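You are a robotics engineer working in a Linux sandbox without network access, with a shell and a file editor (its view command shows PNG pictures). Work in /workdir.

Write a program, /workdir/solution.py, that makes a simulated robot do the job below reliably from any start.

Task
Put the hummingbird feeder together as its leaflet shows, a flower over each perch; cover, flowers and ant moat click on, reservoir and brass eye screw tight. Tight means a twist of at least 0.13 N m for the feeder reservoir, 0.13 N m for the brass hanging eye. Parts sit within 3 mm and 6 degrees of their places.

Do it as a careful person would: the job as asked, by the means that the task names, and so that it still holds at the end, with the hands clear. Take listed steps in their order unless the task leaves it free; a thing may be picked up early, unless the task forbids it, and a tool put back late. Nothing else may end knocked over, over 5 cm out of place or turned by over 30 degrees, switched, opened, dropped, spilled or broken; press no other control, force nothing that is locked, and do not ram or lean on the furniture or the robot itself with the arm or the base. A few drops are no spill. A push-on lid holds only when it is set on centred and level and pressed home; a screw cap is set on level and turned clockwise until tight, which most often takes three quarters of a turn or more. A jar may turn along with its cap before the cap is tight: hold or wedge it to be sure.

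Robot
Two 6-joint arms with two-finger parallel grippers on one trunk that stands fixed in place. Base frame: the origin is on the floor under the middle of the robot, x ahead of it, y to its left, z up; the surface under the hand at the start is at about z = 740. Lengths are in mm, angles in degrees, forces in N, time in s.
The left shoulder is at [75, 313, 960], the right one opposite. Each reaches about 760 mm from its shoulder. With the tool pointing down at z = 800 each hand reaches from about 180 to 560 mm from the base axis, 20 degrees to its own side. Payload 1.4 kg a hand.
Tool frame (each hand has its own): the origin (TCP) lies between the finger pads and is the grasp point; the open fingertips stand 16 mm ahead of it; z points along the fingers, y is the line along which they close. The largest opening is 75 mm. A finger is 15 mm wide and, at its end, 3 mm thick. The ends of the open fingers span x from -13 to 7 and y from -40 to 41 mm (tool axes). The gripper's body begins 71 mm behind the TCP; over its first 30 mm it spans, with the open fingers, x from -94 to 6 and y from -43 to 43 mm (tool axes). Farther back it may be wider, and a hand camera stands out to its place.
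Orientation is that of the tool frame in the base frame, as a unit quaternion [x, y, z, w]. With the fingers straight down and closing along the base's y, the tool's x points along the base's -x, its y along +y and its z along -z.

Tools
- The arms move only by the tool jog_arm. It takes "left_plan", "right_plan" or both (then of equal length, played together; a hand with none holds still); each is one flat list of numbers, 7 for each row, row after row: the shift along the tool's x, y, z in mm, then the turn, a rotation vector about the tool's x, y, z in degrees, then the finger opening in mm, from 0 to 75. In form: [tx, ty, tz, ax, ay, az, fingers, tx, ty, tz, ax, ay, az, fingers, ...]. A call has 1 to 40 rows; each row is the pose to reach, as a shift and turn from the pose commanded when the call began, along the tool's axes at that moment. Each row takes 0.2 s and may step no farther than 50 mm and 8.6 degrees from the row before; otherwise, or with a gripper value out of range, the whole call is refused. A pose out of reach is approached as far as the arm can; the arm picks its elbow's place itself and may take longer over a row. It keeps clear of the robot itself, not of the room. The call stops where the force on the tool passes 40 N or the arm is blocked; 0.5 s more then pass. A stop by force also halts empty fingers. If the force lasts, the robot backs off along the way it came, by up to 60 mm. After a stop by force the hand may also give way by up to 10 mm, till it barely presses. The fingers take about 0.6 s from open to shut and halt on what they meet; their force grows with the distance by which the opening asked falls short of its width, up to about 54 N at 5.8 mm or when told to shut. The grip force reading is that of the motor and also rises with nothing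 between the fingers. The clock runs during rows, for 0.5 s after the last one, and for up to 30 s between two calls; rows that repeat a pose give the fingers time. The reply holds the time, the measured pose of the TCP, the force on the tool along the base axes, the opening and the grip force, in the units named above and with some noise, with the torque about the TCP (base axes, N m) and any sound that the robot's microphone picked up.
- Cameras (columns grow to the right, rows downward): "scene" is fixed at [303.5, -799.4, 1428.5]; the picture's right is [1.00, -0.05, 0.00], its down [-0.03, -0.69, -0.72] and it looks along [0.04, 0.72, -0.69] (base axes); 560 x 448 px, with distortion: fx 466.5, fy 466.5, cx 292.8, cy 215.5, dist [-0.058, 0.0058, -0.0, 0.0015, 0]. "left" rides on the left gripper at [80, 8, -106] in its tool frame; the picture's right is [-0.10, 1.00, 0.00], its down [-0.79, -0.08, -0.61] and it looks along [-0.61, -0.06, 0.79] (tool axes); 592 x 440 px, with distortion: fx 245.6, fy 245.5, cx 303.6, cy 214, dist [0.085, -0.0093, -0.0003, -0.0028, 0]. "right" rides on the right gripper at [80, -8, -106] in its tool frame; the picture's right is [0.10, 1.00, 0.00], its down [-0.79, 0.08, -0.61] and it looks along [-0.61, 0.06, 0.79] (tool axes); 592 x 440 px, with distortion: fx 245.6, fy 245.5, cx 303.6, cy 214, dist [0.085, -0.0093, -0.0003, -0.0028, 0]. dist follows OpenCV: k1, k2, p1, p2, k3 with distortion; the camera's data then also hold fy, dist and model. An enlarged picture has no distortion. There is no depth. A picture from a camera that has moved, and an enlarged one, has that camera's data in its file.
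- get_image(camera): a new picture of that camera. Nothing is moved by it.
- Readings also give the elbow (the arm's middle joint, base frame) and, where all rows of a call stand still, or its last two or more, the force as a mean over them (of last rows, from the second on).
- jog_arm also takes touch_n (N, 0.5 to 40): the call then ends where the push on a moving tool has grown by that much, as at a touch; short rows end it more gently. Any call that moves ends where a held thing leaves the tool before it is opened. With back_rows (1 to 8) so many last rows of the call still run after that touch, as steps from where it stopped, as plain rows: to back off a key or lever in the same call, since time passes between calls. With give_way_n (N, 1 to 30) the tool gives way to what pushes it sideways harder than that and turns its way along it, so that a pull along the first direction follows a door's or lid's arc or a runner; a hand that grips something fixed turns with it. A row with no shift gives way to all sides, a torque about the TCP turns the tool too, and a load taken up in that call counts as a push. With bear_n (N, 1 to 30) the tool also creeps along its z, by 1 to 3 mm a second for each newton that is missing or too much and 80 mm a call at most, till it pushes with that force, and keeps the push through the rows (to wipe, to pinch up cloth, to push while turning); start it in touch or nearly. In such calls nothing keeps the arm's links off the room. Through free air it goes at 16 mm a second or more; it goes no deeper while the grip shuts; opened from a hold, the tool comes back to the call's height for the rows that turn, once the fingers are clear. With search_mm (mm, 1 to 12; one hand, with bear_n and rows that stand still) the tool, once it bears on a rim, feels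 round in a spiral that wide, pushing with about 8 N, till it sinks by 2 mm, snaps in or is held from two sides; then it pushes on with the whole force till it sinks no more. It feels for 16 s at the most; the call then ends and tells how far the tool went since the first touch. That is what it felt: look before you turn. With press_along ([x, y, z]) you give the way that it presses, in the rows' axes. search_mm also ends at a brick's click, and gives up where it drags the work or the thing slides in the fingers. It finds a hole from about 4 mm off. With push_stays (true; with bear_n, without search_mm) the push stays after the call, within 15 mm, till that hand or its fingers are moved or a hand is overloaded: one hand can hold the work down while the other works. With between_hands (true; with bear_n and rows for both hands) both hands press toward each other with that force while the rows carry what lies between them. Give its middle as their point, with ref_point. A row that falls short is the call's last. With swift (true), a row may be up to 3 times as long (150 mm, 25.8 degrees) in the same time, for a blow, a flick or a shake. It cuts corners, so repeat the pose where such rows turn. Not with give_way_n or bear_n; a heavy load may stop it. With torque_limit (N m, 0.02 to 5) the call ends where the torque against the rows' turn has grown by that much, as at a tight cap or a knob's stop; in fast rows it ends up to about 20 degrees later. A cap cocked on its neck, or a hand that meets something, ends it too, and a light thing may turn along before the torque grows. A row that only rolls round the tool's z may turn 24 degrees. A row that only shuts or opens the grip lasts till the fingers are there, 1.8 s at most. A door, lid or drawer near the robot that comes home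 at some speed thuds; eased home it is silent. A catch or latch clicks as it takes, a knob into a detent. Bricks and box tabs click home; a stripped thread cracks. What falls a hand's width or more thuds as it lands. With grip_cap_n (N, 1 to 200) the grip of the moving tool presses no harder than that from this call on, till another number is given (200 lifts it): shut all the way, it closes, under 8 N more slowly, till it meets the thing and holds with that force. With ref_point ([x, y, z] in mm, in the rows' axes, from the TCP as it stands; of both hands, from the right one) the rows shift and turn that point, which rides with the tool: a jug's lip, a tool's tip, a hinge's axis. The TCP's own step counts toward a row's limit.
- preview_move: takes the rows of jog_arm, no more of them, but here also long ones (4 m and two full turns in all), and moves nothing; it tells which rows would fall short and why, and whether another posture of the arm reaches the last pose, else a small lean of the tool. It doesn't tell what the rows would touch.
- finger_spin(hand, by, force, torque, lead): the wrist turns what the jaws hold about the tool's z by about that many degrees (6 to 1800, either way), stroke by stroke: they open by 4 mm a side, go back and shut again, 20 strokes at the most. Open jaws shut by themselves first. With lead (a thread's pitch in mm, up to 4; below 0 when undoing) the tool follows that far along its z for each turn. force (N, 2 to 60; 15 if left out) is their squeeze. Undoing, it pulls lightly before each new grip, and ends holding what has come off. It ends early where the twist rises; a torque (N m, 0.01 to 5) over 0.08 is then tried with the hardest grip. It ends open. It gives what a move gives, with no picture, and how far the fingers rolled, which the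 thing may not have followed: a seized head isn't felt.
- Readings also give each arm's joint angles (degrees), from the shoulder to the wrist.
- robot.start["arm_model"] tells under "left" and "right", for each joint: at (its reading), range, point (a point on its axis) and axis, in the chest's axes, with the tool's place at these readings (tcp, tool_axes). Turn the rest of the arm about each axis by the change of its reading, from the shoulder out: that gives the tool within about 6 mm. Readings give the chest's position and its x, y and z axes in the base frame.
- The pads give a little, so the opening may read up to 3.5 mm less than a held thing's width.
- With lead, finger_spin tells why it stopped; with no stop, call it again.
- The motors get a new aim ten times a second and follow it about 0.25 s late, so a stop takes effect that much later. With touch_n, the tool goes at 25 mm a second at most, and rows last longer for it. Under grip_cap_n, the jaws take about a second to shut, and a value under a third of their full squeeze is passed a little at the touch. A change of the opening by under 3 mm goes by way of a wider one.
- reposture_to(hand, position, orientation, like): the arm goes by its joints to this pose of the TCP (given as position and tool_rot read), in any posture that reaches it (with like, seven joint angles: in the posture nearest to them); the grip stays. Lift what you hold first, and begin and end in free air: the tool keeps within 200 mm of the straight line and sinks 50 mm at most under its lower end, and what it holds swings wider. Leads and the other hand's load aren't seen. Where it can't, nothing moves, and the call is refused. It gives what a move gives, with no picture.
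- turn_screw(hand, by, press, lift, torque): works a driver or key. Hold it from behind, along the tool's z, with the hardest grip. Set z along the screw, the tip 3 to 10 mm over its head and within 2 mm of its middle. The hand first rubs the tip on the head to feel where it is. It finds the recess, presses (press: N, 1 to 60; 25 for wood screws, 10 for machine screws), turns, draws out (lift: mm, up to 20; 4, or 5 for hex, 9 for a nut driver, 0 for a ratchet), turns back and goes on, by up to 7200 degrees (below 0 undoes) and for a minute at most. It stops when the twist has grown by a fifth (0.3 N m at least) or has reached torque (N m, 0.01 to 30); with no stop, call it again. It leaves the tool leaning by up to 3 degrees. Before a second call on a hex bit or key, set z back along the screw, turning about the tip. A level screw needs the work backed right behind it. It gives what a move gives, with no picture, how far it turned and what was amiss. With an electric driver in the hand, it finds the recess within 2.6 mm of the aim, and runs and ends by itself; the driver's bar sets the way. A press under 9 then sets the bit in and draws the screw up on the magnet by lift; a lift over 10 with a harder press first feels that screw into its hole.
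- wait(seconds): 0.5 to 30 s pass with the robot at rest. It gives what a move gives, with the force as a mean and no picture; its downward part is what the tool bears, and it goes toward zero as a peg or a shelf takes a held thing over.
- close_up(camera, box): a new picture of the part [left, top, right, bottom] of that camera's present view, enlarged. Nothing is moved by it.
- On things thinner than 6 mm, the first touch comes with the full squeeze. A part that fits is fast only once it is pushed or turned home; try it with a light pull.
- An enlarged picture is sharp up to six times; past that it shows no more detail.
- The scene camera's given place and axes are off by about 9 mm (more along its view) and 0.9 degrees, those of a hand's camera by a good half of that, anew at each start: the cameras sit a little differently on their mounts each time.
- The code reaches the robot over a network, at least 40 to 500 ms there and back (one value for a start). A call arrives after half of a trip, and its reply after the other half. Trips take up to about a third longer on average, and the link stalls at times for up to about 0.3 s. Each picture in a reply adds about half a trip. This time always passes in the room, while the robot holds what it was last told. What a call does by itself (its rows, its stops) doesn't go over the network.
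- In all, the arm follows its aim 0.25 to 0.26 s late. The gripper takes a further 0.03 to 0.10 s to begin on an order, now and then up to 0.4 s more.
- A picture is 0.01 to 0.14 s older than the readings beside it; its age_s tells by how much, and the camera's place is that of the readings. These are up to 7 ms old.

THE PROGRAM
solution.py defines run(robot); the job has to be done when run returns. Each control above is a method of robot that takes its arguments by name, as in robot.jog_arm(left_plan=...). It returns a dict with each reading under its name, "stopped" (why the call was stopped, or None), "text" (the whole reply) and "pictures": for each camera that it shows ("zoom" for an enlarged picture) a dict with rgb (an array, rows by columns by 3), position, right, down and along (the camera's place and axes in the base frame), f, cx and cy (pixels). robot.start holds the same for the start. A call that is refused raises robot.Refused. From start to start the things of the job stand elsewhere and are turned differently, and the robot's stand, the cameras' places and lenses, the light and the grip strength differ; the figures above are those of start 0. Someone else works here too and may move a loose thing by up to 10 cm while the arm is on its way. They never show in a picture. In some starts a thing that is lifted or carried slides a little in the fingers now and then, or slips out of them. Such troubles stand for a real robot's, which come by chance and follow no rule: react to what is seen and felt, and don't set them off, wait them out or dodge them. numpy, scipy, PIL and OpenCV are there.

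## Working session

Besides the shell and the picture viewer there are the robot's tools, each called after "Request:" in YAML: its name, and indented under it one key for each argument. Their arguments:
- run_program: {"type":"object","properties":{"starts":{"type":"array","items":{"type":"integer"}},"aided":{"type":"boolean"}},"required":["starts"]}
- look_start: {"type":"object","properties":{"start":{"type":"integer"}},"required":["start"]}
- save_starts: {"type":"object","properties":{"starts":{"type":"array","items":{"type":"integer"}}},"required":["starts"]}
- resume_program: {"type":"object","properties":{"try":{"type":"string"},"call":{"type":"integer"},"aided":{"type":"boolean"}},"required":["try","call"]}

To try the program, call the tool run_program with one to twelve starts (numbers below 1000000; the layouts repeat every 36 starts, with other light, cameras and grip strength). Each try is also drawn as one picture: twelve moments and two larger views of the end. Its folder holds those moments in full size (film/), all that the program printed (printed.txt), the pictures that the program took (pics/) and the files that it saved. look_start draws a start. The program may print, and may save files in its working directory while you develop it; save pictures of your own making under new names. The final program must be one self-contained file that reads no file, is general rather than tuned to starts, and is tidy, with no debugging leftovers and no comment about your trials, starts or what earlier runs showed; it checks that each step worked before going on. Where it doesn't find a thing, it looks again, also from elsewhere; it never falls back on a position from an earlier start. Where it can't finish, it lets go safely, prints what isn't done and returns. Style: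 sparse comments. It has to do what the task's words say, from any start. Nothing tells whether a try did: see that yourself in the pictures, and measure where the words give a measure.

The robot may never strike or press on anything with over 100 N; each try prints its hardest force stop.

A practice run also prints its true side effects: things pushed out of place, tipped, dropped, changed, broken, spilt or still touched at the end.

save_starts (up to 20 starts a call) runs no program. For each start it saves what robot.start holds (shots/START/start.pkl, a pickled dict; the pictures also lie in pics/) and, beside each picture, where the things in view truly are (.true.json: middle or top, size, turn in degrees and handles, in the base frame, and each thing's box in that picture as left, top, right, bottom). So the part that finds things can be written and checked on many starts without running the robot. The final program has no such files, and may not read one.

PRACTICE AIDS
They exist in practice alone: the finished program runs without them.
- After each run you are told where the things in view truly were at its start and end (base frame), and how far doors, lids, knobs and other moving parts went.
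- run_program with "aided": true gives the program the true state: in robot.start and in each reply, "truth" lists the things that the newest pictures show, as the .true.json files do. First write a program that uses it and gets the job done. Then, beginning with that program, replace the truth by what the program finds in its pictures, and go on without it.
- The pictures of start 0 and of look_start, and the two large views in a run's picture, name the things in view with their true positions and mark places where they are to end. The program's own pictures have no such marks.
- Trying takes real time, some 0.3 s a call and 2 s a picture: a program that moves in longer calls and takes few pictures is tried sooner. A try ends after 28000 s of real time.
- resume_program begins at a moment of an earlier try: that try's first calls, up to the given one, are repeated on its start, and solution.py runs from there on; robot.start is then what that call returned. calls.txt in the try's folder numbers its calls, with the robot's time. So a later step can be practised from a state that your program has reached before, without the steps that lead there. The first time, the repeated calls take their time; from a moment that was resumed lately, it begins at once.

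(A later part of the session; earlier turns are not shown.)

```bash
cd /workdir && cat src/i_plan.py
```

```text
# ---------------------------------------------------------------- room and reach

# The balls (x, y, z, radius) of the hand that come nearest to the robot's trunk.
CORNERS = np.array([(89, 0, -119, 31)] + [(x, y, -78, 23) for x in (-5, -89) for y in (-36, 36)])


@functools.lru_cache(None)
def hand_balls(width):
    """Balls (x, y, z, radius) that fill the hand, in the tool's frame."""
    balls = []
    for z in (15.5, 12, 6, 0, -7, -14, -23, -32, -42, -52):
        back = np.interp(-z, (-16, -13, 14, 38, 62), (-6.4, -9.5, -32, -58, -100))
        thick = np.interp(-z, (-16, 14, 38, 62), (1.7, 6.5, 17, 27))
        spare = np.interp(-z, (-6, 14, 52), (0.3, 1.5, 5))
        xs = np.linspace(back, 4.5 if z > 14 else 7, int((7 - back) / (6 + spare * 2)) + 2)
        balls += [(x, side * (width / 2 + y), z, spare) for x in xs for y in (2 * spare, thick) for side in (-1, 1)]
    reach = max(32, width / 2 + 16)
    balls += [(x, y, -78, 23) for x in range(-5, -95, -21) for y in np.linspace(-reach, reach, 5)]
    balls += [(-44, 0, z, 44) for z in range(-115, -200, -27)] + [(-105, 0, -180, 58)]
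    balls += [(x, 0, -122, 15) for x in range(0, 70, 16)] + [(89, 0, -119, 31)]
    return np.array(balls)


def carried(poses, points):
    """Points of one frame at each of its poses."""
    return points @ poses[..., :3, :3].swapaxes(-1, -2) + poses[..., None, :3, 3]


def clearance(points, radii, things):
    """How far balls keep from the table and from things; more than 30 mm is not told apart."""
    points, radii = points.reshape(-1, 3), np.broadcast_to(radii, points.shape[:-1]).ravel()
    least = min((points[:, 2] - radii).min() - TABLE, 30)
    low, high = (points - radii[:, None]).min(0), (points + radii[:, None]).max(0)
    for thing in things:
        at, extent = thing.T[:3, 3], EXTENTS[thing.kind] + 30
        if ((at > low - extent) & (at < high + extent)).all():
            near = norm(points - at, axis=1) < extent + radii
            least = (thing.distance(points[near]) - radii[near]).min(initial=least)
    return least


def room(poses, width, things):
    balls = hand_balls(round(width))
    return clearance(carried(np.array(poses), balls[:, :3]), balls[:, 3], things)


def tightness(spare, least=0.8):
    return 3 * np.exp(-spare / 2) + 8 * max(0.8 - spare, 0) if spare > least else np.inf


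def backed(T, by):
    return T @ pose(p=(0, 0, -by))


def strain(arm, T):
    """What it costs an arm to work at poses T; infinite where it can't."""
    cost = np.full(T.shape[:-2], np.inf)
    fair = (T[..., 2, 2] < -0.3) & (norm(T[..., :3, 3] - arm.shoulder, axis=-1) < 790)
    T = T[fair]
    (q, spare), lean = arm.angles(T), np.degrees(np.arccos(np.minimum(-T[:, 2, 2], 1)))
    near = (T[:, 0, 3] < 350) & (spare > 4)
    corners = carried(forward(arm.hand, q[near])[0], CORNERS[:, :3]) - UP * TABLE
    spare[near] *= (SOLIDS["robot"][0].distance(corners) > CORNERS[:, 3]).all(1)
    effort = (lean / 22) ** 2 + 2 * (lean / 48) ** 4 + np.clip(-arm.side * T[:, 1, 3] - 60, 0, None) / 40
    for failure in arm.failures:
        effort += 5 * np.exp(-np.sum(((T - failure) / (0.55, 0.55, 0.55, 30)) ** 2, (1, 2)))
    cost[fair] = np.where(spare > 4, effort + 3 * np.exp(np.minimum(4 - spare, 0) / 7), np.inf)
    return cost


def working_strain(arm, T, lift):
    """The strain at poses T and on the way down to them."""
    cost = strain(arm, T)
    fair = np.isfinite(cost)
    cost[fair] = np.maximum(cost[fair], np.maximum(strain(arm, raised(T[fair], lift)), strain(arm, backed(T[fair], lift))))
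    return cost


def easiest(options, width, things, need):
    """Of (cost, arm, poses) options, the cheapest arm and poses at which the hand has the room it needs."""
    for cost, arm, poses in sorted(options, key=lambda option: option[0]):
        if np.isfinite(cost) and room(poses, width, things) > need:
            return arm, poses
    raise Trouble("no hand can get there")


def viewpoint(arms, point, distance, things, turn=0.0):
    """An arm and a pose from which it sees a point above its fingers, turned about as wished round its line of sight."""
    options = []
    for arm, lean, yaw in itertools.product(arms, range(0, 61, 10), range(-90, 91, 30)):
        R = rot_z(heading(point - arm.shoulder)) @ rot_y(-lean) @ rot_z(yaw) @ DOWN
        T = pose(R, point) @ pose(p=-arm.eye[:3, 3] - distance * rot_y(-16)[:, 2])
        options.append((strain(arm, T[None])[0] + ((yaw - turn) / 35) ** 2, arm, [T]))
    arm, (T,) = easiest(options, 75, things, 25)
    return arm, T


def way_out(arm, T, width, things):
    """A pose in free air to which the hand has a straight way from T."""
    def worth(step):
        way = np.array([shifted(T, step * share) for share in (0.2, 0.4, 0.6, 0.8, 1)])
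        if arm.angles(way)[1].min() < 2.5:
            return -np.inf
        return 3 * min(room(way, width, things), here - 0.5, 3) + min(room(way[-1:], width, things), 12)

    here, steps = room([T], width, things), [-T[:3, 2] * 55, UP * 55, -T[:3, 2] * 35, UP * 35]
    steps += [UP * rise + unit(T[:3, 0] * (1, 1, 0)) * level for level, rise in ((45, 30), (-45, 30), (70, 8), (-70, 8))]
    return shifted(T, max(steps + [np.zeros(3)], key=worth))


def route(arm, goal, things):
    """Joint angles to pass on the way to a goal so that nothing is touched, the goal included."""
    balls = hand_balls(round(max(arm.opening, arm.width)))
    for thing in things:
        if thing.root is arm.load:
            shell = apply(inv(arm.T) @ thing.T, thing.shape.shell[::len(thing.shape.shell) // 50 + 1])
            balls = np.vstack([balls, np.pad(shell, ((0, 0), (0, 1)))])
    things = [thing for thing in things if thing.root is not arm.load]

    def least(q):
        T, _, places = forward(arm.hand, q + arm.errors[:6])
        shares = np.linspace(0, 1, 4)[:, None]
        forearm = apply(arm.stand, places[:, 2:3] * shares + places[:, 3:4] * (1 - shares))
        return min(clearance(carried(arm.stand @ T, balls[:, :3]), balls[:, 3], things), clearance(forearm, 52, things))

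    def margin(a, b):
        """The room on a leg, beyond what its ends allow for."""
        q = np.linspace(a, b, int(np.abs(b - a)[:4].max() / 2.5 + np.abs(b - a).max() / 10) + 3)
        return least(q[1:-1]) - min(22, ends - 3)

    def over(q, by):
        """Joint angles with the tool higher, and drawn in as far as that takes."""
        T = arm.tool(q)
        inward = unit((arm.shoulder - T[:3, 3]) * (1, 1, 0))
        for back in range(0, 200, 15):
            higher, spare = arm.angles(shifted(T, UP * by + inward * back))
            if spare > 4:
                return higher
        return q

    ends, best = least(np.array([arm.q, goal])), (-np.inf, [goal])
    for rises in ((0, 0), (0, 45), (45, 0), (45, 45), (100, 0), (0, 100), (100, 100), (160, 45), (45, 160), (170, 170)):
        stops = [over(q, by) for q, by in zip((arm.q, goal), rises) if by] + [goal]
        spare = min(margin(a, b) for a, b in zip([arm.q] + stops, stops))
        if spare > best[0]:
            best = spare, stops
        if spare > 0:
            break
    DEV.route(arm, best[0], ends, len(best[1]))  # dev
    return best[1]


# ---------------------------------------------------------------- grasps

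Grasp = collections.namedtuple("Grasp", "T lean width cost")
ROUGH = 2.5
Plan = collections.namedtuple("Plan", "cost arm grasp opening goal")
DETOUR = 9.0


@functools.lru_cache(None)
def grasps(kind):
    """All ways to hold a kind of part, as the tool's pose in the part's frame."""
    around, ends = range(0, 360, 15), (0, 180)
    # Per hold: where the pads meet the part, its width there, the depths in the fingers, and a cost.
    holds = {
        "base": [(pose(rot_z(a)) @ pose(rot_z(b), (0, 57.4, 21)) @ pose(p=(-6, 0, 0)), 3.2, (6,), 0)
                 for a in around for b in ends],
        "cover": [(pose(rot_z(a), (0, 0, 25)), 42, (7, 11), 0) for a in around],
        "perch": [(pose(rot_z(a), (x, 0, 7)), 14, (12, 15), x * x / 50) for a in ends for x in (1, 4.5, 7.5)]
                 + [(pose(rot_z(a + 90), (0, y, 10.5)), 14, (13, 16), ROUGH) for a in ends for y in (-3, 3)]
                 + [(pose(rot_y(-23) @ rot_z(a), (-0.5, 0, 9)), 17.3, (13,), 2 * ROUGH) for a in range(0, 360, 30) if a % 90]
                 + [(pose(rot_z(a + 90), (15.5, 0, 6)), 45, (10, 13), ROUGH) for a in ends],
        "flower": [(pose(rot_z(a), (0, 0, 20)), 27, (8, 11), 0) for a in around],
        "gasket": [(pose(rot_z(a), (0, 0, 4)), 29, (14, 15), 0) for a in around],
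        "reservoir": [(pose(rot_z(a), (0, 0, 95)), 56, (0,), 0) for a in around],
        "moat": [(pose(rot_z(a), (0, 0, 32)), 53, (2, 8), 0) for a in around],
        "eye": [(pose(rot_z(a), (0, 0, 26)), 28.3 if a % 180 else 4.7, (9, 5), 0) for a in range(0, 360, 90)],
    }[kind]
    steepest = {"base": 50, "cover": 50, "gasket": 50, "perch": 170}.get(kind, 120)
    found, alone = [], [Thing(kind, pose(p=(0, 0, 2 * TABLE)))]
    for (frame, width, depths, cost), lean in itertools.product(holds, range(-steepest, steepest + 1, 10)):
        for k, depth in enumerate(depths):
            T = frame @ pose(DOWN @ rot_y(lean)) @ pose(p=(-np.interp(lean, (-30, 0, 30), (1.5, -1, -3)), 0, -depth))
            if room([alone[0].T @ T], min(width + 10, 75), alone) > 0.8:
                found.append(Grasp(T, lean, width, cost + 0.7 * k))
    return found


def blindness(grasp):
    """What it costs that the camera sees a part's seat at a low angle."""
    return (max(angle_between(apply(grasp.T, (80, 0, -106)) - UP * grasp.T[2, 3] / 2, UP) - 48, 0) / 8) ** 2


def grasps_of(thing, things):
    """A base with its cover on is held by the cover's collar."""
    for other in things:
        if other.kind == "cover" and other.parent is thing:
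            return [grasp._replace(T=other.pose @ grasp.T) for grasp in grasps("cover")]
    return grasps(thing.kind)


def off_table(poses, options):
    """Whether the hand keeps off the table, for each grasp and each pose of the part."""
    lowest = np.zeros((len(options), len(poses)))
    for i, grasp in enumerate(options):
        balls = hand_balls(round(grasp.width + 9))
        lowest[i] = (poses[:, 2] @ grasp.T @ np.c_[balls[:, :3], np.ones(len(balls))].T - balls[:, 3]).min(1)
    return lowest > TABLE + 0.8


def holding_strain(arm, poses, options, lift, fair=True):
    """The strain for each grasp and each pose of the part."""
    i, j = np.nonzero(np.broadcast_to(fair, (len(options), len(poses))))
    cost = np.full((len(options), len(poses)), np.inf)
    cost[i, j] = working_strain(arm, poses[j] @ np.array([grasp.T for grasp in options])[i], lift)
    return cost


def take_room(thing, grasp, things):
    """The room that the hand has to take a part, and the opening for it."""
    way = [backed(thing.T @ grasp.T, by) for by in (0, 15, 35, 55)]
    best = (-np.inf, 0)
    for extra in (22, 14, 9):
        opening = min(grasp.width + extra, 75)
        best = max(best, (min(room(way, opening, things), extra / 3), opening))
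        if best[0] > 2.5:
            break
    return best


def place_room(goal, grasp, things):
    there = goal @ grasp.T
    return room([there, raised(there, 14), backed(there, 25)], min(grasp.width + 6, 75), things)


def choose(arms, thing, goals, things, extra=None, limit=np.inf):
    """The cheapest plan to take a part straight to a goal, or None. Goals that cost extra are places on the table."""
    options, ranked = grasps_of(thing, things), []
    weight = 1.5 if extra is None else 0.5
    if extra is None:
        options = [grasp for grasp in options if grasp.cost < ROUGH]
        extra = np.array([[blindness(grasp)] for grasp in options])
    others = [other for other in things if other.root is not thing]
    fair = off_table(thing.T[None], options)
    for arm in arms:
        take = holding_strain(arm, thing.T[None], options, 55, fair)[:, 0] + [grasp.cost for grasp in options]
        total = take[:, None] + weight * holding_strain(arm, goals, options, 25, take[:, None] < limit) + extra
        ranked += [(total[i, j], arm, i, j) for i in np.flatnonzero(take < limit) for j in np.argsort(total[i])[:6]]
    takes, best = functools.lru_cache(None)(lambda i: take_room(thing, options[i], things)), None
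    for cost, arm, i, j in sorted(ranked, key=lambda entry: entry[0])[:1500]:
        if cost >= limit:
            break
        spare, opening = takes(i)
        cost += tightness(spare, -3.5)
        if cost < limit:
            cost += tightness(place_room(goals[j], options[i], others))
        if cost < limit:
            best, limit = Plan(cost, arm, options[i], opening, goals[j]), cost
    return best


def best_goal(arm, goals, things, extra=0.0):
    """The goal to which an arm best takes its load as it is now held, or None."""
    grasp = Grasp(inv(arm.load.pose), 0, arm.width + 1, 0)
    others = [other for other in things if other.root is not arm.load]
    costs = holding_strain(arm, goals, [grasp], 25)[0] + extra
    ranked = [(costs[j] + 3 * np.exp(-spare / 2), j) for j in np.argsort(costs)[:40] if np.isfinite(costs[j])
              for spare in [place_room(goals[j], grasp, others)] if spare > -0.5]
    if not ranked: DEV.say("no goal", np.sort(costs)[:3], [round(place_room(goals[j], grasp, others), 1) for j in np.argsort(costs)[:3]])  # dev
    return goals[min(ranked)[1]] if ranked else None


def stopovers(thing, spots, every_rest=False):
    """Poses in which a part may be let go on the table, and for each the index of the one that it then falls into."""
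    rests = RESTS[thing.kind][:1] + [levelled(thing.T)[:3, :3].T @ thing.T[:3, :3]] * bool(thing.T[2, 2] < 0.85)
    if every_rest:
        rests += [rest for rest in RESTS[thing.kind][1:] if not np.isscalar(rest)]
    stable = len(rests)
    if thing.kind == "perch":
        rests += [rot_x(roll) @ rot_y(pitch) for roll in (-18, 0, 18) for pitch in (0, 23) if roll or not pitch]
    poses = [shifted(resting(thing.kind, rest, yaw), (x, y, 0)) for rest in rests for x, y in spots for yaw in range(0, 360, 30)]
    index, each = np.arange(len(poses)), max(12 * len(spots), 1)
    return np.array(poses).reshape(-1, 4, 4), np.where(index < stable * each, index, index % each)


def remaining_costs(arms, thing, stops, falls, goals, things):
    """What it would still cost to bring a part from each stop to a goal, by way of other stops if need be."""
    options, finishes, eases = grasps_of(thing, things), [], []
    others = [other for other in things if other.root is not thing]
    fair = off_table(stops, options)
    for arm in arms:
        costs = 1.5 * holding_strain(arm, goals, options, 25)
        finishes.append([row.min() + blindness(grasp) + tightness(place_room(goals[row.argmin()], grasp, others))
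                         if row.min() < 20 and grasp.cost < ROUGH else np.inf for row, grasp in zip(costs, options)])
        eases.append(holding_strain(arm, stops, options, 55, fair) + [[grasp.cost] for grasp in options])
    ease = np.vstack(eases)
    direct, value = ease + np.concatenate(finishes)[:, None], np.full(len(stops), np.inf)
    for k in np.unique(falls):
        there = Thing(thing.kind, stops[k])
        for i in np.argsort(direct[:, k])[:4]:
            if direct[i, k] + 0.3 < value[k]:
                spare = take_room(there, options[i % len(options)], others + [there])[0]
                value[k] = min(value[k], direct[i, k] + tightness(spare))
    value = value[falls]
    for _ in range(2):
        value = np.minimum(value, (ease + (0.5 * ease + value).min(1, keepdims=True, initial=np.inf) + DETOUR).min(0)[falls])
    return value + DETOUR


# ---------------------------------------------------------------- places on the table

def table_grid(table, xs, ys, margin):
    grid = np.array([(x, y, TABLE) for x in xs for y in ys], float)
    return grid[table.margin(grid) > margin]


def footroom(grid, thing):
    """How far points of the table are from a thing that stands on it."""
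    return np.min([thing.distance(grid + UP * z) for z in (4, 12, 22, 40)], 0)


def free_spots(table, thing, things, taboo=()):
    """Some places, spread over the table, where a part can lie with room around it."""
    radius = norm((thing.shape.shell - thing.shape.middle)[:, :2], axis=1).max()
    grid = table_grid(table, range(230, 561, 15), range(-500, 501, 15), radius + 30)
    gaps = [footroom(grid, other) for other in things if other.root is not thing and other.kind != "robot"]
    gaps += [norm(grid - at[:3, 3], axis=1) - 125 for at in taboo]
    spare, spots = np.min(gaps, 0) - radius, set()
    for anchor in ((350, 0), (330, 130), (330, -130), (460, 60), (460, -60), (350, 300), (350, -300), thing.middle[:2]):
        cost = norm(grid[:, :2] - anchor, axis=1) + 6 * np.clip(55 - spare, 0, None) + np.where(spare > 18, 0, np.inf)
        if np.isfinite(cost.min(initial=np.inf)):
            spots.add(tuple(grid[np.argmin(cost), :2]))
    return sorted(spots)


def remoteness(arm, points):
    """What it costs an arm that things lie at these points, up to what it costs to have them handed over."""
    return np.clip((norm(np.reshape(points, (-1, 3)) - arm.shoulder, axis=1) - 640) / 12, 0, DETOUR)


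def screwing_costs(arms, poses, parts):
    """What it costs to fit these parts and turn the threaded ones with the feeder at these poses."""
    costs = []
    for arm in arms:
        r = norm((poses[:, :3, 3] - arm.shoulder)[:, :2], axis=1)
        fetching = remoteness(arm, [part.middle for part in parts]).sum()
        costs.append(np.where((r > 250) & (r < 412) & (poses[:, 0, 3] > 285), ((r - 340) / 45) ** 2 + fetching, np.inf))
    return np.min(costs, 0)


def trimming_costs(arms, poses, parts, seats):
    """What it costs to fit these parts, the perches on these seats, with the base at these poses."""
    base, options = Thing("base", pose(p=(0, 0, TABLE))), {}
    feeder = [base, Thing("cover", base.T @ SEATS["cover"][1][0])]
    for grasp in itertools.compress(grasps("perch"), off_table(resting_poses("perch")[:1], grasps("perch"))):
        if grasp.cost < ROUGH and place_room(base.T @ SEATS["perch"][1][0], grasp, feeder) > 1.5:
            options[grasp.lean, grasp.T[1, 1] > 0] = grasp
    goals = (poses[:, None] @ np.reshape(seats, (-1, 4, 4))).reshape(-1, 4, 4)
    perches = [part.middle for part in parts if part.kind == "perch"]
    blind = np.array([[blindness(grasp)] for grasp in options.values()])
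    total = np.min([(1.5 * holding_strain(arm, goals, list(options.values()), 25) + blind).min(0).clip(0, 60)
                    + remoteness(arm, perches).sum() / max(len(perches), 1) for arm in arms], 0)
    total = total.reshape(len(poses), len(seats)).sum(1)
    for part in parts:
        if part.kind != "perch":
            total += np.min([2 * remoteness(arm, poses[:, :3, 3] - 60 * UP) + remoteness(arm, part.middle) for arm in arms], 0)
    return total


def work_places(table, base, things, yaws):
    """The base's own pose, then others on the table; for each, what its crowding costs and the parts in its way."""
    grid = table_grid(table, range(290, 541, 25), range(-400, 401, 25), 88)
    others = [thing for thing in things if thing.root is not base and thing.kind != "robot"]
    gaps = np.array([footroom(grid, thing) for thing in others])
    movable = np.array([thing.kind in SHAPES for thing in others])[:, None]
    blocking = gaps < np.where(movable, 112, 100)
    crowding = np.where(blocking, np.where(movable, DETOUR + 3, np.inf), 3 * np.exp(np.minimum(112 - gaps, 12) / 14))
    places = [(base.T, 0.0, [])]
    for k in np.flatnonzero(crowding.sum(0) < 3 * DETOUR):
        cost = DETOUR + crowding[:, k].sum() + norm(grid[k] - base.T[:3, 3]) / 200
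        places += [(pose(rot_z(yaw), grid[k]), cost, list(itertools.compress(others, blocking[:, k]))) for yaw in yaws]
    return places
```

```bash
cd /workdir && cat src/f_arm.py src/e_kin.py src/c_parts.py src/a_geom.py
```

```text
# ---------------------------------------------------------------- the arms

# Per joint, in degrees: how far it trails its command, its least step, its play and its sag per N m.
FRICTION = np.array([0.35, 1.35, 0.95, 1.1, 1.0, 0.8])
LEAST_STEP = np.array([0.1, 0.2, 0.2, 0.06, 0.06, 0.15])
PLAY = np.array([0.16, 0.065, 0.01, 0.03, 0.13, 0.08])
SAG = np.array([0, 0.025, 0, 0.55, 0.5, 0])
STIFFNESS = np.radians([80, 80, 80, 10, 10, 10])
# Spread of what differs from start to start: joint offsets, camera mount, shoulder mount.
ERROR_SPREAD = np.array([0.5, 0.6, 0.6, 2.4, 1.0, 2.4, 0.5, 0.5, 0.7, 0.2, 0.2, 0.2, 10, 6, 3, 0.45, 0.4, 0.1])


class Trouble(Exception):
    """A step did not work out."""


class Refusal(Trouble):
    """The robot did not accept a call."""


class Stuck(Trouble):
    """There is no plan for a step."""


def read_pose(reply, hand):
    return pose(Rotation.from_quat(reply[hand + "_tool_rot"]).as_matrix(), reply[hand + "_position"])


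def between(A, B, share):
    return nudged(A, gap(A, B) * share)


class Arm:
    """One arm. q is what its motors read, aim what they were told, T where its tool truly is.

    Its failures are the poses at which something went wrong; plans avoid them.
    """

    def __init__(self, call, hand, start):
        self.call, self.hand = call, hand
        self.side = MIRROR[hand][1]
        self.shoulder = SHOULDER * MIRROR[hand][:3]
        self.errors, self.play = np.zeros(18), np.zeros(6)
        self.q = self.aim = np.array(start[hand + "_joint angles"])[JOINTS]
        self.lens = View(start["pictures"][hand])
        self.given_mount = self.mount = inv(read_pose(start, hand)) @ self.lens.T
        self.balance = np.ones(3)
        self.opening, self.load, self.held_width, self.lost = 75.0, None, 0.0, True
        self.failures = []
        self.read(start)

    def read(self, reply):
        q = np.array(reply[self.hand + "_joint angles"])[JOINTS]
        T, axes, places = forward(self.hand, q)
        weight = 1 / np.array([0.12, 0.12, 0.12, 0.05, 0.05, 0.05])
        slope = leverage(axes, places, T[:3, 3]) * weight[:, None]
        miss = gap(T, read_pose(reply, self.hand)) * weight
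        self.moved_to(q + np.linalg.solve(slope.T @ slope + np.eye(6) / 0.04 ** 2, slope.T @ miss))
        self.width = reply[self.hand + "_width"]
        self.force = np.array(reply[self.hand + "_wrist_force"])
        self.torque = np.array(reply[self.hand + "_ft_torque"])

    def moved_to(self, q):
        self.play = np.clip(self.play + q - self.q, -PLAY, PLAY)
        self.q = q

    @property
    def stand(self):
        return nudged(pose(p=self.shoulder), self.errors[12:]) @ pose(p=-self.shoulder)

    @property
    def bent(self):
        return self.q + SAG * gravity(self.hand, self.q) - self.play

    @property
    def T(self):
        return self.tool(self.bent)

    @property
    def eye(self):
        return nudged(self.mount, self.errors[6:12])

    def tool(self, bent):
        return self.stand @ forward(self.hand, bent + self.errors[:6])[0]

    def camera(self, bent):
        return self.tool(bent) @ self.eye

    def angles(self, T):
        """Motor angles for true poses, and their distance from the limits."""
        q, spare = inverse(self.hand, inv(self.stand) @ T)
        q = q - self.errors[:6] - SAG * gravity(self.hand, q)
        return q, np.minimum(spare + 2, np.minimum(q - LIMITS[:, 0], LIMITS[:, 1] - q).min(-1))

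    def jump(self, q):
        """Goes by the joints through free air; this also makes the aim known again."""
        aim = q + FRICTION * np.clip((q - self.q) / 2, -1, 1)
        T = forward(self.hand, aim)[0]
        try:
            reply = self.call("reposture_to", hand=self.hand, position=T[:3, 3].tolist(), like=np.insert(aim, 2, 0).tolist(),
                              orientation=Rotation.from_matrix(T[:3, :3]).as_quat().tolist())
            self.aim, self.lost = aim, bool(reply["stopped"])
        except Refusal:
            DEV.say("refused", self.q, q)  # dev
            self.lost = False
            self.steer([aim, aim])
        if np.abs(self.q - q).max() > 12:
            self.failures.append(self.tool(q))
            raise Trouble("the %s arm did not get there" % self.hand)

    def steer(self, aims, opening=None, **options):
        """Sends the motors through these aims, one row each or more."""
        self.opening = self.opening if opening is None else float(np.clip(opening, 0, 75))
        if self.lost:
            self.jump(self.q)
        rows = [self.aim]
        for aim in aims:
            way = forward(self.hand, np.linspace(rows[-1], aim, 7))[0]
            steps = norm(np.reshape([gap(a, b) for a, b in zip(way, way[1:])], (-1, 2, 3)), axis=2)
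            rows += list(np.linspace(rows[-1], aim, int(6 * (steps / (44, 8.2)).max()) + 2)[1:])
        rows = rows[1:]
        while rows:
            batch, rows = rows[:20], rows[20:]
            steps = inv(forward(self.hand, self.aim)[0]) @ forward(self.hand, np.array(batch))[0]
            plan = [float(x) for D in steps for x in (*D[:3, 3], *rotvec(D[:3, :3]), self.opening)]
            reply = self.call("jog_arm", **{self.hand + "_plan": plan}, **options)
            self.aim = batch[-1]
            DEV.note("steer", hand=self.hand, n=DEV.n, aim=self.aim, q=self.q, rows=len(batch))  # dev
            if "torque grew" in (reply["stopped"] or ""):
                self.aim = self.q
                break
            if reply["stopped"] or "out of reach" in reply["text"]:
                self.failures.append(self.tool(self.aim))
                self.aim, self.lost = self.q, True
                raise Trouble(reply["stopped"] or "the %s arm fell short" % self.hand)
        return reply

    def follow(self, poses, opening=None, rest=0, force=0.0, tip=(0, 0, 0), **options):
        """Follows true poses, leading each joint by its friction, and by what it takes to bear down with a force."""
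        path, spare = self.angles(np.array(poses))
        if spare.min() < 1.5:
            raise Trouble("out of the %s arm's reach" % self.hand)
        lead, aims = self.aim - self.q - self.bearing(self.q, force, tip), []
        for step, q in zip(np.diff(np.vstack([self.q - self.play, path]), axis=0), path):
            lead = np.clip(lead + 12 * step, -FRICTION - PLAY, FRICTION + PLAY)
            aims.append(q + lead + self.bearing(q, force, tip))
        return self.steer(aims + aims[-1:] * rest, opening, **options)

    def bearing(self, q, force, tip):
        """How far the joints must be led for a point of the tool to bear down with a force."""
        T, axes, places = forward(self.hand, q + self.errors[:6])
        return -force * np.cross(axes, apply(T, tip) - places)[:, 2] / 1000 / STIFFNESS

    def glide(self, T, pace=25.0, **options):
        """Goes straight to a true pose, pace mm a row."""
        now = self.T
        way = gap(now, T)
        n = int(max(norm(way[:3]) / pace, norm(way[3:]) / min(pace, 7.0))) + 1
        return self.follow([between(now, T, (k + 1) / n) for k in range(n)], **options)

    def slopes(self, point):
        _, axes, places = forward(self.hand, self.bent + self.errors[:6])
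        return leverage(axes, places, apply(inv(self.stand), point))

    def settle(self, T, near=1.0, tip=(0, 0, 0), tries=5, rise=0.5):
        """Works a point of the tool to within near of its goal; small errors are left to the wrist.

        With no weight on rise, it is only put on the arc along which the shoulder alone takes it there.
        """
        weight, before = np.array([1, 1, rise, 0.6, 0.6, 0.6]), self.q + 1
        for attempt in range(tries + 1):
            now = self.T @ pose(p=tip)
            miss, slope = gap(now, T @ pose(p=tip)), self.slopes(now[:3, 3])
            if not rise:
                arc = slope[:, 1] / slope[2, 1]
                miss, slope = miss - arc * miss[2], slope - np.outer(arc, slope[2])
            DEV.settle(self, attempt, miss)  # dev
            miss, slope = miss * weight, slope * weight[:, None]
            if (norm(miss[:3]) < near and norm(miss[3:]) < near + 0.7) or attempt == tries:
                return norm(miss[:3])
            choices = []
            for free in itertools.product((0, 1), *[(0, 1)[:1 + (rise > 0)]] * 2, (0, 1), (0, 1), (0, 1)):
                step = np.linalg.solve((slope * free).T @ (slope * free) + 0.02 * np.eye(6), (slope * free).T @ miss)
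                doubt = norm(slope * LEAST_STEP * free) ** 2
                choices.append((norm(miss - slope @ step) ** 2 + doubt, np.round(step, 6)))
            step = min(choices, key=lambda choice: choice[0])[1]
            sense, lag = np.sign(step), self.aim - self.q
            step = step + sense * PLAY - self.play * np.abs(sense)
            stuck = np.abs(self.q - before) < 0.3
            lead = sense * np.clip(lag * sense, FRICTION + 0.7 * LEAST_STEP, np.where(stuck, 2.5, 1.25) * FRICTION)
            before = self.q
            aim = self.q + np.where(sense == 0, 0.5 * lag, lead + step)
            self.steer([aim, aim])

    def dip(self, by, point):
        """Lowers a point of the tool, or lifts it, by the shoulder alone."""
        step, lag = -by / self.slopes(point)[2, 1], self.aim - self.q
        aim = self.q + 0.4 * np.clip(lag, -FRICTION, FRICTION)
        aim[1] = self.q[1] + np.sign(step) * np.clip(np.sign(step) * lag[1], FRICTION[1] + 0.2, 2.4)
        return self.steer([aim + np.eye(6)[1] * step * share for share in (0, 0.33, 0.67, 1)])

    def push(self, force, tip, rows=4):
        """Bears straight down on what a point of the tool touches."""
        lead = self.bearing(self.q, force, tip)
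        lead[:3] += np.clip(self.bearing(self.q, 4, tip), -FRICTION, FRICTION)[:3] * (force > 0)
        return self.steer(list(np.linspace(self.aim, self.q + lead, rows + 1)[1:]) + [self.q + lead])

    def grip(self, opening):
        self.rest(1, opening)

    def rest(self, rows, opening=None):
        self.steer([self.q if self.lost else self.aim] * rows, opening)

    def picture(self, box=None):
        """A picture of the hand's camera, or of a box in it, with the hand noted as hiding things."""
        if box is None:
            view = View(self.call("get_image", camera=self.hand)["pictures"][self.hand], self.balance)
        else:
            view = View(self.call("close_up", camera=self.hand, box=box)["pictures"]["zoom"], self.balance)
        self.moved_to(inverse(self.hand, view.T @ inv(self.given_mount))[0])
        view.T = self.T @ self.eye
        view.hand = [(fingers(max(self.width, 0)), inv(self.eye)), (PALM, inv(self.eye))]
        view.unhide()
        view.arm, view.bent = self, self.bent
        DEV.view(view)  # dev
        return view

    def close_up(self, points, spare=6.0):
        """An enlarged picture that takes in these points and spare mm around them."""
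        self.lens.T = self.T @ self.eye
        pixels = self.lens.project(points)
        spare = spare * self.lens.f / norm(np.mean(points, 0) - self.lens.T[:3, 3])
        low = np.clip(pixels.min(0) - spare, 0, self.lens.size)
        high = np.clip(pixels.max(0) + spare, 0, self.lens.size)
        size = np.minimum(max((high - low).max(), 130), self.lens.size)
        low = np.clip((low + high - size) / 2, 0, self.lens.size - size)
        return self.picture([int(x) for x in (*low, *(low + size))])


# ---------------------------------------------------------------- kinematics

# The left arm; the right one is its mirror image. Per joint: the step to it, its axis and its sense.
SHOULDER = np.array([60.0, 300.0, 960.0])
LINKS = (((0, 0, 0), 2, -1), ((20, 0, 0), 1, 1), ((0, 0, 264), 1, 1),
         ((-60, 0, 245), 1, 1), ((0, 0, 74), 0, -1), ((0, 0, 0), 1, 1))
FLANGE = pose(rot_x(90), (44, -166.3, 0))
LIMITS = np.array([(-148, 173), (-88, 118), (2, 175), (-88, 88), (2, 178), (-118, 118)], float)
JOINTS = [0, 1, 3, 4, 5, 6]
MIRROR = {"left": np.ones(4), "right": np.array([1.0, -1.0, 1.0, 1.0])}


def spins(axis, angles):
    """Poses that turn about one coordinate axis."""
    a, i, j = np.radians(angles), (axis + 1) % 3, (axis + 2) % 3
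    T = np.tile(np.eye(4), np.shape(a) + (1, 1))
    T[..., i, i] = T[..., j, j] = np.cos(a)
    T[..., j, i], T[..., i, j] = np.sin(a), -np.sin(a)
    return T


def forward(hand, q):
    """The tool's pose, and the joints' axes and places, for joint angles q[..., 6]."""
    T, axes, places, m = pose(p=SHOULDER), [], [], MIRROR[hand]
    for j, (step, axis, sense) in enumerate(LINKS):
        turn = spins(axis, sense * q[..., j])
        turn[..., :3, 3] = step
        T = T @ turn
        axes.append(sense * T[..., :3, axis] * m[:3] * m[1])
        places.append(T[..., :3, 3] * m[:3])
    return T @ FLANGE * np.outer(m, m), np.stack(axes, -2), np.stack(places, -2)


def inverse(hand, T):
    """Joint angles for tool poses T[..., 4, 4], and how many degrees they keep from their limits."""
    m = MIRROR[hand]
    wrist = T * np.outer(m, m) @ inv(FLANGE)
    x, y, z = np.moveaxis(wrist[..., :3, 3] - SHOULDER, -1, 0)
    q0 = -np.degrees(np.arctan2(y, x))
    R = spins(2, q0) @ wrist
    pitch = np.arctan2(R[..., 0, 1], R[..., 2, 1]) + np.pi
    r, z = np.hypot(x, y) - 20 - 74 * np.sin(pitch), z - 74 * np.cos(pitch)
    upper, lower, kink = 264, np.hypot(60, 245), np.arctan2(60, 245)
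    bend = np.arccos(np.clip((r * r + z * z - upper ** 2 - lower ** 2) / (2 * upper * lower), -1, 1))
    q1 = np.arctan2(r, z) - np.arctan2(lower * np.sin(bend), upper + lower * np.cos(bend))
    q = np.degrees(np.stack([np.radians(q0), q1, bend + kink, pitch - q1 - bend - kink,
                             np.arccos(np.clip(R[..., 1, 1], -1, 1)), np.arctan2(-R[..., 1, 0], R[..., 1, 2])], -1))
    spare = np.minimum(q - LIMITS[:, 0], LIMITS[:, 1] - q).min(-1)
    return q, np.minimum(spare, np.minimum(np.degrees(bend) - 12, 70 - np.abs(q[..., 4] - 90)))


def leverage(axes, places, point):
    """The nudge at a point per degree about each axis, as columns."""
    return np.vstack([np.radians(np.cross(axes, point - places)).T, axes.T])


def gravity(hand, q):
    """The torque of the arm's own weight on each joint, in N m."""
    T, axes, places = forward(hand, q)
    hand_middle = T[..., :3, 3] + T[..., :3, :3] @ (-44, 0, -110)
    masses = ((1, 1.2, places[..., 1:3, :].mean(-2)), (2, 0.9, places[..., 2:4, :].mean(-2)),
              (4, 0.8, places[..., 4, :]), (5, 0.9, hand_middle))
    return sum(kg * (np.arange(6) <= last) * np.sum(np.cross(at[..., None, :] - places, -0.00981 * UP) * axes, -1)
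               for last, kg, at in masses)


# ---------------------------------------------------------------- the parts

QUARTERS = [pose(rot_z(a)) for a in (0, 90, 180, 270)]


def square(x, half, z):
    return [(x - half, -half, z), (x + half, -half, z), (x + half, half, z), (x - half, half, z)]


SHAPES = {
    "base": Shape("red", [lathe([(0, 0), (59, 0), (59, 28), (55.8, 28)] + arc(53.8, 5, 2, 0, -90) + [(0, 3)], 72)]
                  + [placed(box((57.5, 79.5), (-10.5, 10.5), (0, 16.5)), T) for T in QUARTERS],
                  [apply(T, square(69, 4.5, 16.5)) for T in QUARTERS]),
    "cover": Shape("red", [lathe([(7.9, 0), (55, 0), (55, 7.2), (59.5, 7.2), (59.5, 10.3), (57, 12.5), (21, 12.5),
                                  (21, 33), (15.4, 33), (15.4, 14.9), (7.9, 14.9), (7.9, 0)], 72)],
                   [apply(T, circle(5, 12.5, 41, 20)) for T in QUARTERS]),
    "perch": Shape("green", [box((-6.9, 6.9), (-6.9, 6.9), (0, 13.8), 1.4), box((-4.05, 4.05), (-4.05, 4.05), (-11.5, 2), 0.8),
                             box((0, 35), (-2.85, 2.85), (3, 8.7), 1.2),
                             placed(lathe(arc(0, -12, 3, -90, 0) + arc(0, 12, 3, 0, 90), 12), pose(rot_x(90), (35, 0, 5.8)))],
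                   creases=False),
    "flower": Shape("yellow", [lathe([(0, 0), (3.5, 0), (4.5, 1), (4.5, 9), (9, 9), (10.5, 12.5, 0.4), (11.3, 15.3, 2),
                                      (13, 20.9, 1.6), (12.9, 21, 1.6), (2, 16.9), (0, 16.9)], 48, 6)],
                    [circle(2, 17.2, n=12)]),
    "gasket": Shape("black", [lathe([(8, 0), (14.5, 0), (14.5, 5.6), (8, 5.6), (8, 0)])]),
    "reservoir": Shape("clear", [lathe([(0, 0), (14.2, 0), (14.2, 19.3), (27.7, 39.2)] + arc(22.1, 109.1, 5.6, 0, 90)
                                       + [(8, 114.7), (8, 124), (0, 124)])],
                       [circle(28, z, n=48) for z in (53.8, 73.5, 93.3)]),
    "moat": Shape("red", [lathe([(0, 0), (16, 0), (16, 12), (23.1, 12), (26.5, 34), (23.4, 34), (20.5, 14), (7, 14),
                                 (7, 34), (3, 34), (3, 41), (2, 42), (0, 42)])]),
    "eye": Shape("brass", [lathe([(0, 0), (8.85, 0), (8.85, 10), (4, 13), (0, 13)], 32),
                           placed(lathe(arc(11.8, 0, 2.35, -180, 180, 11), 32), pose(rot_x(90), (0, 0, 26)))]),
}


def fingers(width, length=5):
    """The two fingers in the tool's frame."""
    levels = ((16, 3.9, -6.4, 0, 0, 1.5, 1.7), (12.9, 7, -9.8, 0, 0, 1.8, 2), (-14.1, 7.3, -32, 0.2, 0.6, 6.4, 6.5),
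              (-37.7, 7.4, -57.9, 2.5, 3.5, 16, 18), (-62, 7.4, -100, 3, 3.5, 27, 27))
    V = np.array([(x, width / 2 + y, z) for z, front, back, a, b, c, d in levels[:length]
                  for x, y in ((front, a), (front, c), (back, d), (back, b))])
    F = [(0, 1, 2), (0, 2, 3)]
    for k, i in itertools.product(range(0, len(V) - 4, 4), range(4)):
        j = (i + 1) % 4
        F += [(k + i, k + 4 + j, k + j), (k + i, k + 4 + i, k + 4 + j)]
    F = np.array(F)
    return Shape("dark", [(V, F), (V * (1, -1, 1), F[:, ::-1])], creases=False)


PALM = Shape("dark", [box((-100, 9), (-62, 62), (-100, -60))])


class Tube:
    def __init__(self, outer, low, high, inner=None):
        self.radii = (-outer if inner is None else inner, outer)
        self.span = np.array([self.radii, (low, high)], float)

    def distance(self, p):
        return distance_to_span(np.stack([np.hypot(p[..., 0], p[..., 1]), p[..., 2]], -1), self.span)


class Block:
    def __init__(self, xs, ys, zs, R=np.eye(3)):
        self.span, self.R = np.array([xs, ys, zs], float), R

    def distance(self, p):
        return distance_to_span(p @ self.R, self.span)


def distance_to_span(p, span):
    d = np.maximum(span[:, 0] - p, p - span[:, 1])
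    return norm(np.maximum(d, 0), axis=-1) + np.minimum(d.max(-1), 0)


SOLIDS = {
    "base": [Tube(59, 0, 28, 55.8), Tube(59, 0, 3)]
            + [Block((57, 79.5), (-10.5, 10.5), (0, 16.5), T[:3, :3]) for T in QUARTERS],
    "cover": [Tube(59.5, 0, 12.5), Tube(21, 0, 33, 15.4)],
    "perch": [Block((-7, 7), (-7, 7), (0, 14)), Block((-4, 4), (-4, 4), (-12, 0)),
              Block((0, 35), (-3, 3), (3, 9)), Block((32, 38), (-15, 15), (3, 9))],
    "flower": [Tube(4.5, 0, 9), Tube(11, 9, 15), Tube(14, 15, 21)],
    "gasket": [Tube(14.5, 0, 5.6)],
    "reservoir": [Tube(14.2, 0, 20), Tube(21, 20, 30), Tube(28, 30, 115), Tube(8, 115, 124)],
    "moat": [Tube(16, 0, 12), Tube(26.5, 12, 34), Tube(3, 34, 42)],
    "eye": [Tube(9, 0, 12), Block((-14.2, 14.2), (-2.4, 2.4), (12, 40.2))],
    "board": [Block((-125, 125), (-75, 75), (0, 14)), Block((-123, 123), (-61, 61), (0, 19))],
    "stand": [Tube(36, 0, 17)],
    "robot": [Block((-300, 156), (-432, 432), (76, 138))]
             + [Block((-20, 150), (y - 80, y + 80), (100, 300)) for y in (-300, 300)],
    "leaflet": [Block((-4, 200), (-212, 212), (0, 330), rot_y(36))],
}
EXTENTS = {kind: max(norm(np.abs(solid.span).max(1)) for solid in solids) for kind, solids in SOLIDS.items()}
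COUNTS = {"base": 1, "cover": 1, "perch": 4, "flower": 4, "gasket": 1, "reservoir": 1, "moat": 1, "eye": 1}
# The turn about its own axis after which a part looks the same; 0 for any turn.
SYMMETRY = {"base": 90, "cover": 90, "perch": 360, "flower": 60, "gasket": 0, "reservoir": 0, "moat": 0, "eye": 180}
ORDER = ("cover", "perch", "flower", "gasket", "reservoir", "moat", "eye")
# The steps in which a part may be turned on its seat.
TURN_STEPS = {"cover": 90, "perch": 360, "flower": 20, "gasket": 15, "reservoir": 15, "moat": 15, "eye": 10}
# Screwing tends to drag the cover clockwise, so it goes on turned this far the other way.
COVER_LEAD = 1.5
# What each part goes on, and where.
SEATS = {
    "cover": ("base", [pose(rot_z(COVER_LEAD), (0, 0, 21.2))]),
    "perch": ("base", [T @ pose(p=(69, 0, 16.5)) for T in QUARTERS]),
    "flower": ("cover", [T @ pose(p=(41, 0, 3.3)) for T in QUARTERS]),
    "gasket": ("cover", [pose(p=(0, 0, 14))]),
    "reservoir": ("cover", [pose(p=(0, 0, 20))]),
    "moat": ("reservoir", [pose(p=(0, 0, 115))]),
    "eye": ("moat", [pose(p=(0, 0, 34))]),
}
# How far above its seat a part meets the rim of its hole.
ENTRY = {"cover": 6.8, "perch": 11.5, "flower": 9, "gasket": 19, "reservoir": 13, "moat": 9, "eye": 8}


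def nearest_turn(kind, T, like):
    """Of the poses in which a part looks as it does at T, the one nearest to another."""
    R = T[:3, :3].T @ like[:3, :3]
    turn = np.degrees(np.arctan2(R[1, 0] - R[0, 1], R[0, 0] + R[1, 1]))
    return T @ pose(rot_z(turn - (wrap(turn, SYMMETRY[kind]) if SYMMETRY[kind] else 0)))


"""Assembles the hummingbird feeder in the order of its leaflet.

Lengths are in mm and angles in degrees. A pose is a 4 x 4 matrix in the base frame.
"""
import collections
import contextlib
import functools
import itertools
import re

import cv2
import numpy as np
from scipy.spatial import ConvexHull
from scipy.spatial.transform import Rotation

TABLE = 740.0
UP = np.array([0.0, 0.0, 1.0])
DOWN = np.diag([-1.0, 1.0, -1.0])
HANDS = ("left", "right")
norm = np.linalg.norm


# ---------------------------------------------------------------- poses

def rot(vector):
    return cv2.Rodrigues(np.radians(np.asarray(vector, float)))[0]


def rot_x(angle):
    return rot([angle, 0, 0])


def rot_y(angle):
    return rot([0, angle, 0])


def rot_z(angle):
    return rot([0, 0, angle])


def rotvec(R):
    return Rotation.from_matrix(R).as_rotvec(degrees=True)


def pose(R=None, p=(0, 0, 0)):
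    T = np.eye(4)
    if R is not None:
        T[:3, :3] = R
    T[:3, 3] = p
    return T


def inv(T):
    return pose(T[:3, :3].T, -T[:3, :3].T @ T[:3, 3])


def apply(T, points):
    return np.asarray(points, float) @ T[:3, :3].T + T[:3, 3]


def shifted(T, by):
    T = T.copy()
    T[..., :3, 3] += by
    return T


def raised(T, by):
    return shifted(T, UP * by)


def nudged(T, d):
    """T shifted by d[:3] and turned about its own origin by d[3:]."""
    return pose(rot(d[3:]) @ T[:3, :3], T[:3, 3] + d[:3])


def gap(A, B):
    """The nudge that takes A to B."""
    return np.r_[B[:3, 3] - A[:3, 3], rotvec(B[:3, :3] @ A[:3, :3].T)]


def unit(v):
    return v / (norm(v, axis=-1, keepdims=True) + 1e-12)


def wrap(angle, period=360.0):
    return (angle + period / 2) % period - period / 2


def heading(v):
    return np.degrees(np.arctan2(v[1], v[0]))


def angle_between(a, b):
    return np.degrees(np.arccos(np.clip(unit(a) @ unit(b), -1, 1)))


def swing(a, b):
    """The shortest rotation that takes direction a to direction b."""
    return rot(unit(np.cross(a, b)) * angle_between(a, b))


def levelled(T):
    return pose(swing(T[:3, 2], UP) @ T[:3, :3], T[:3, 3])
```

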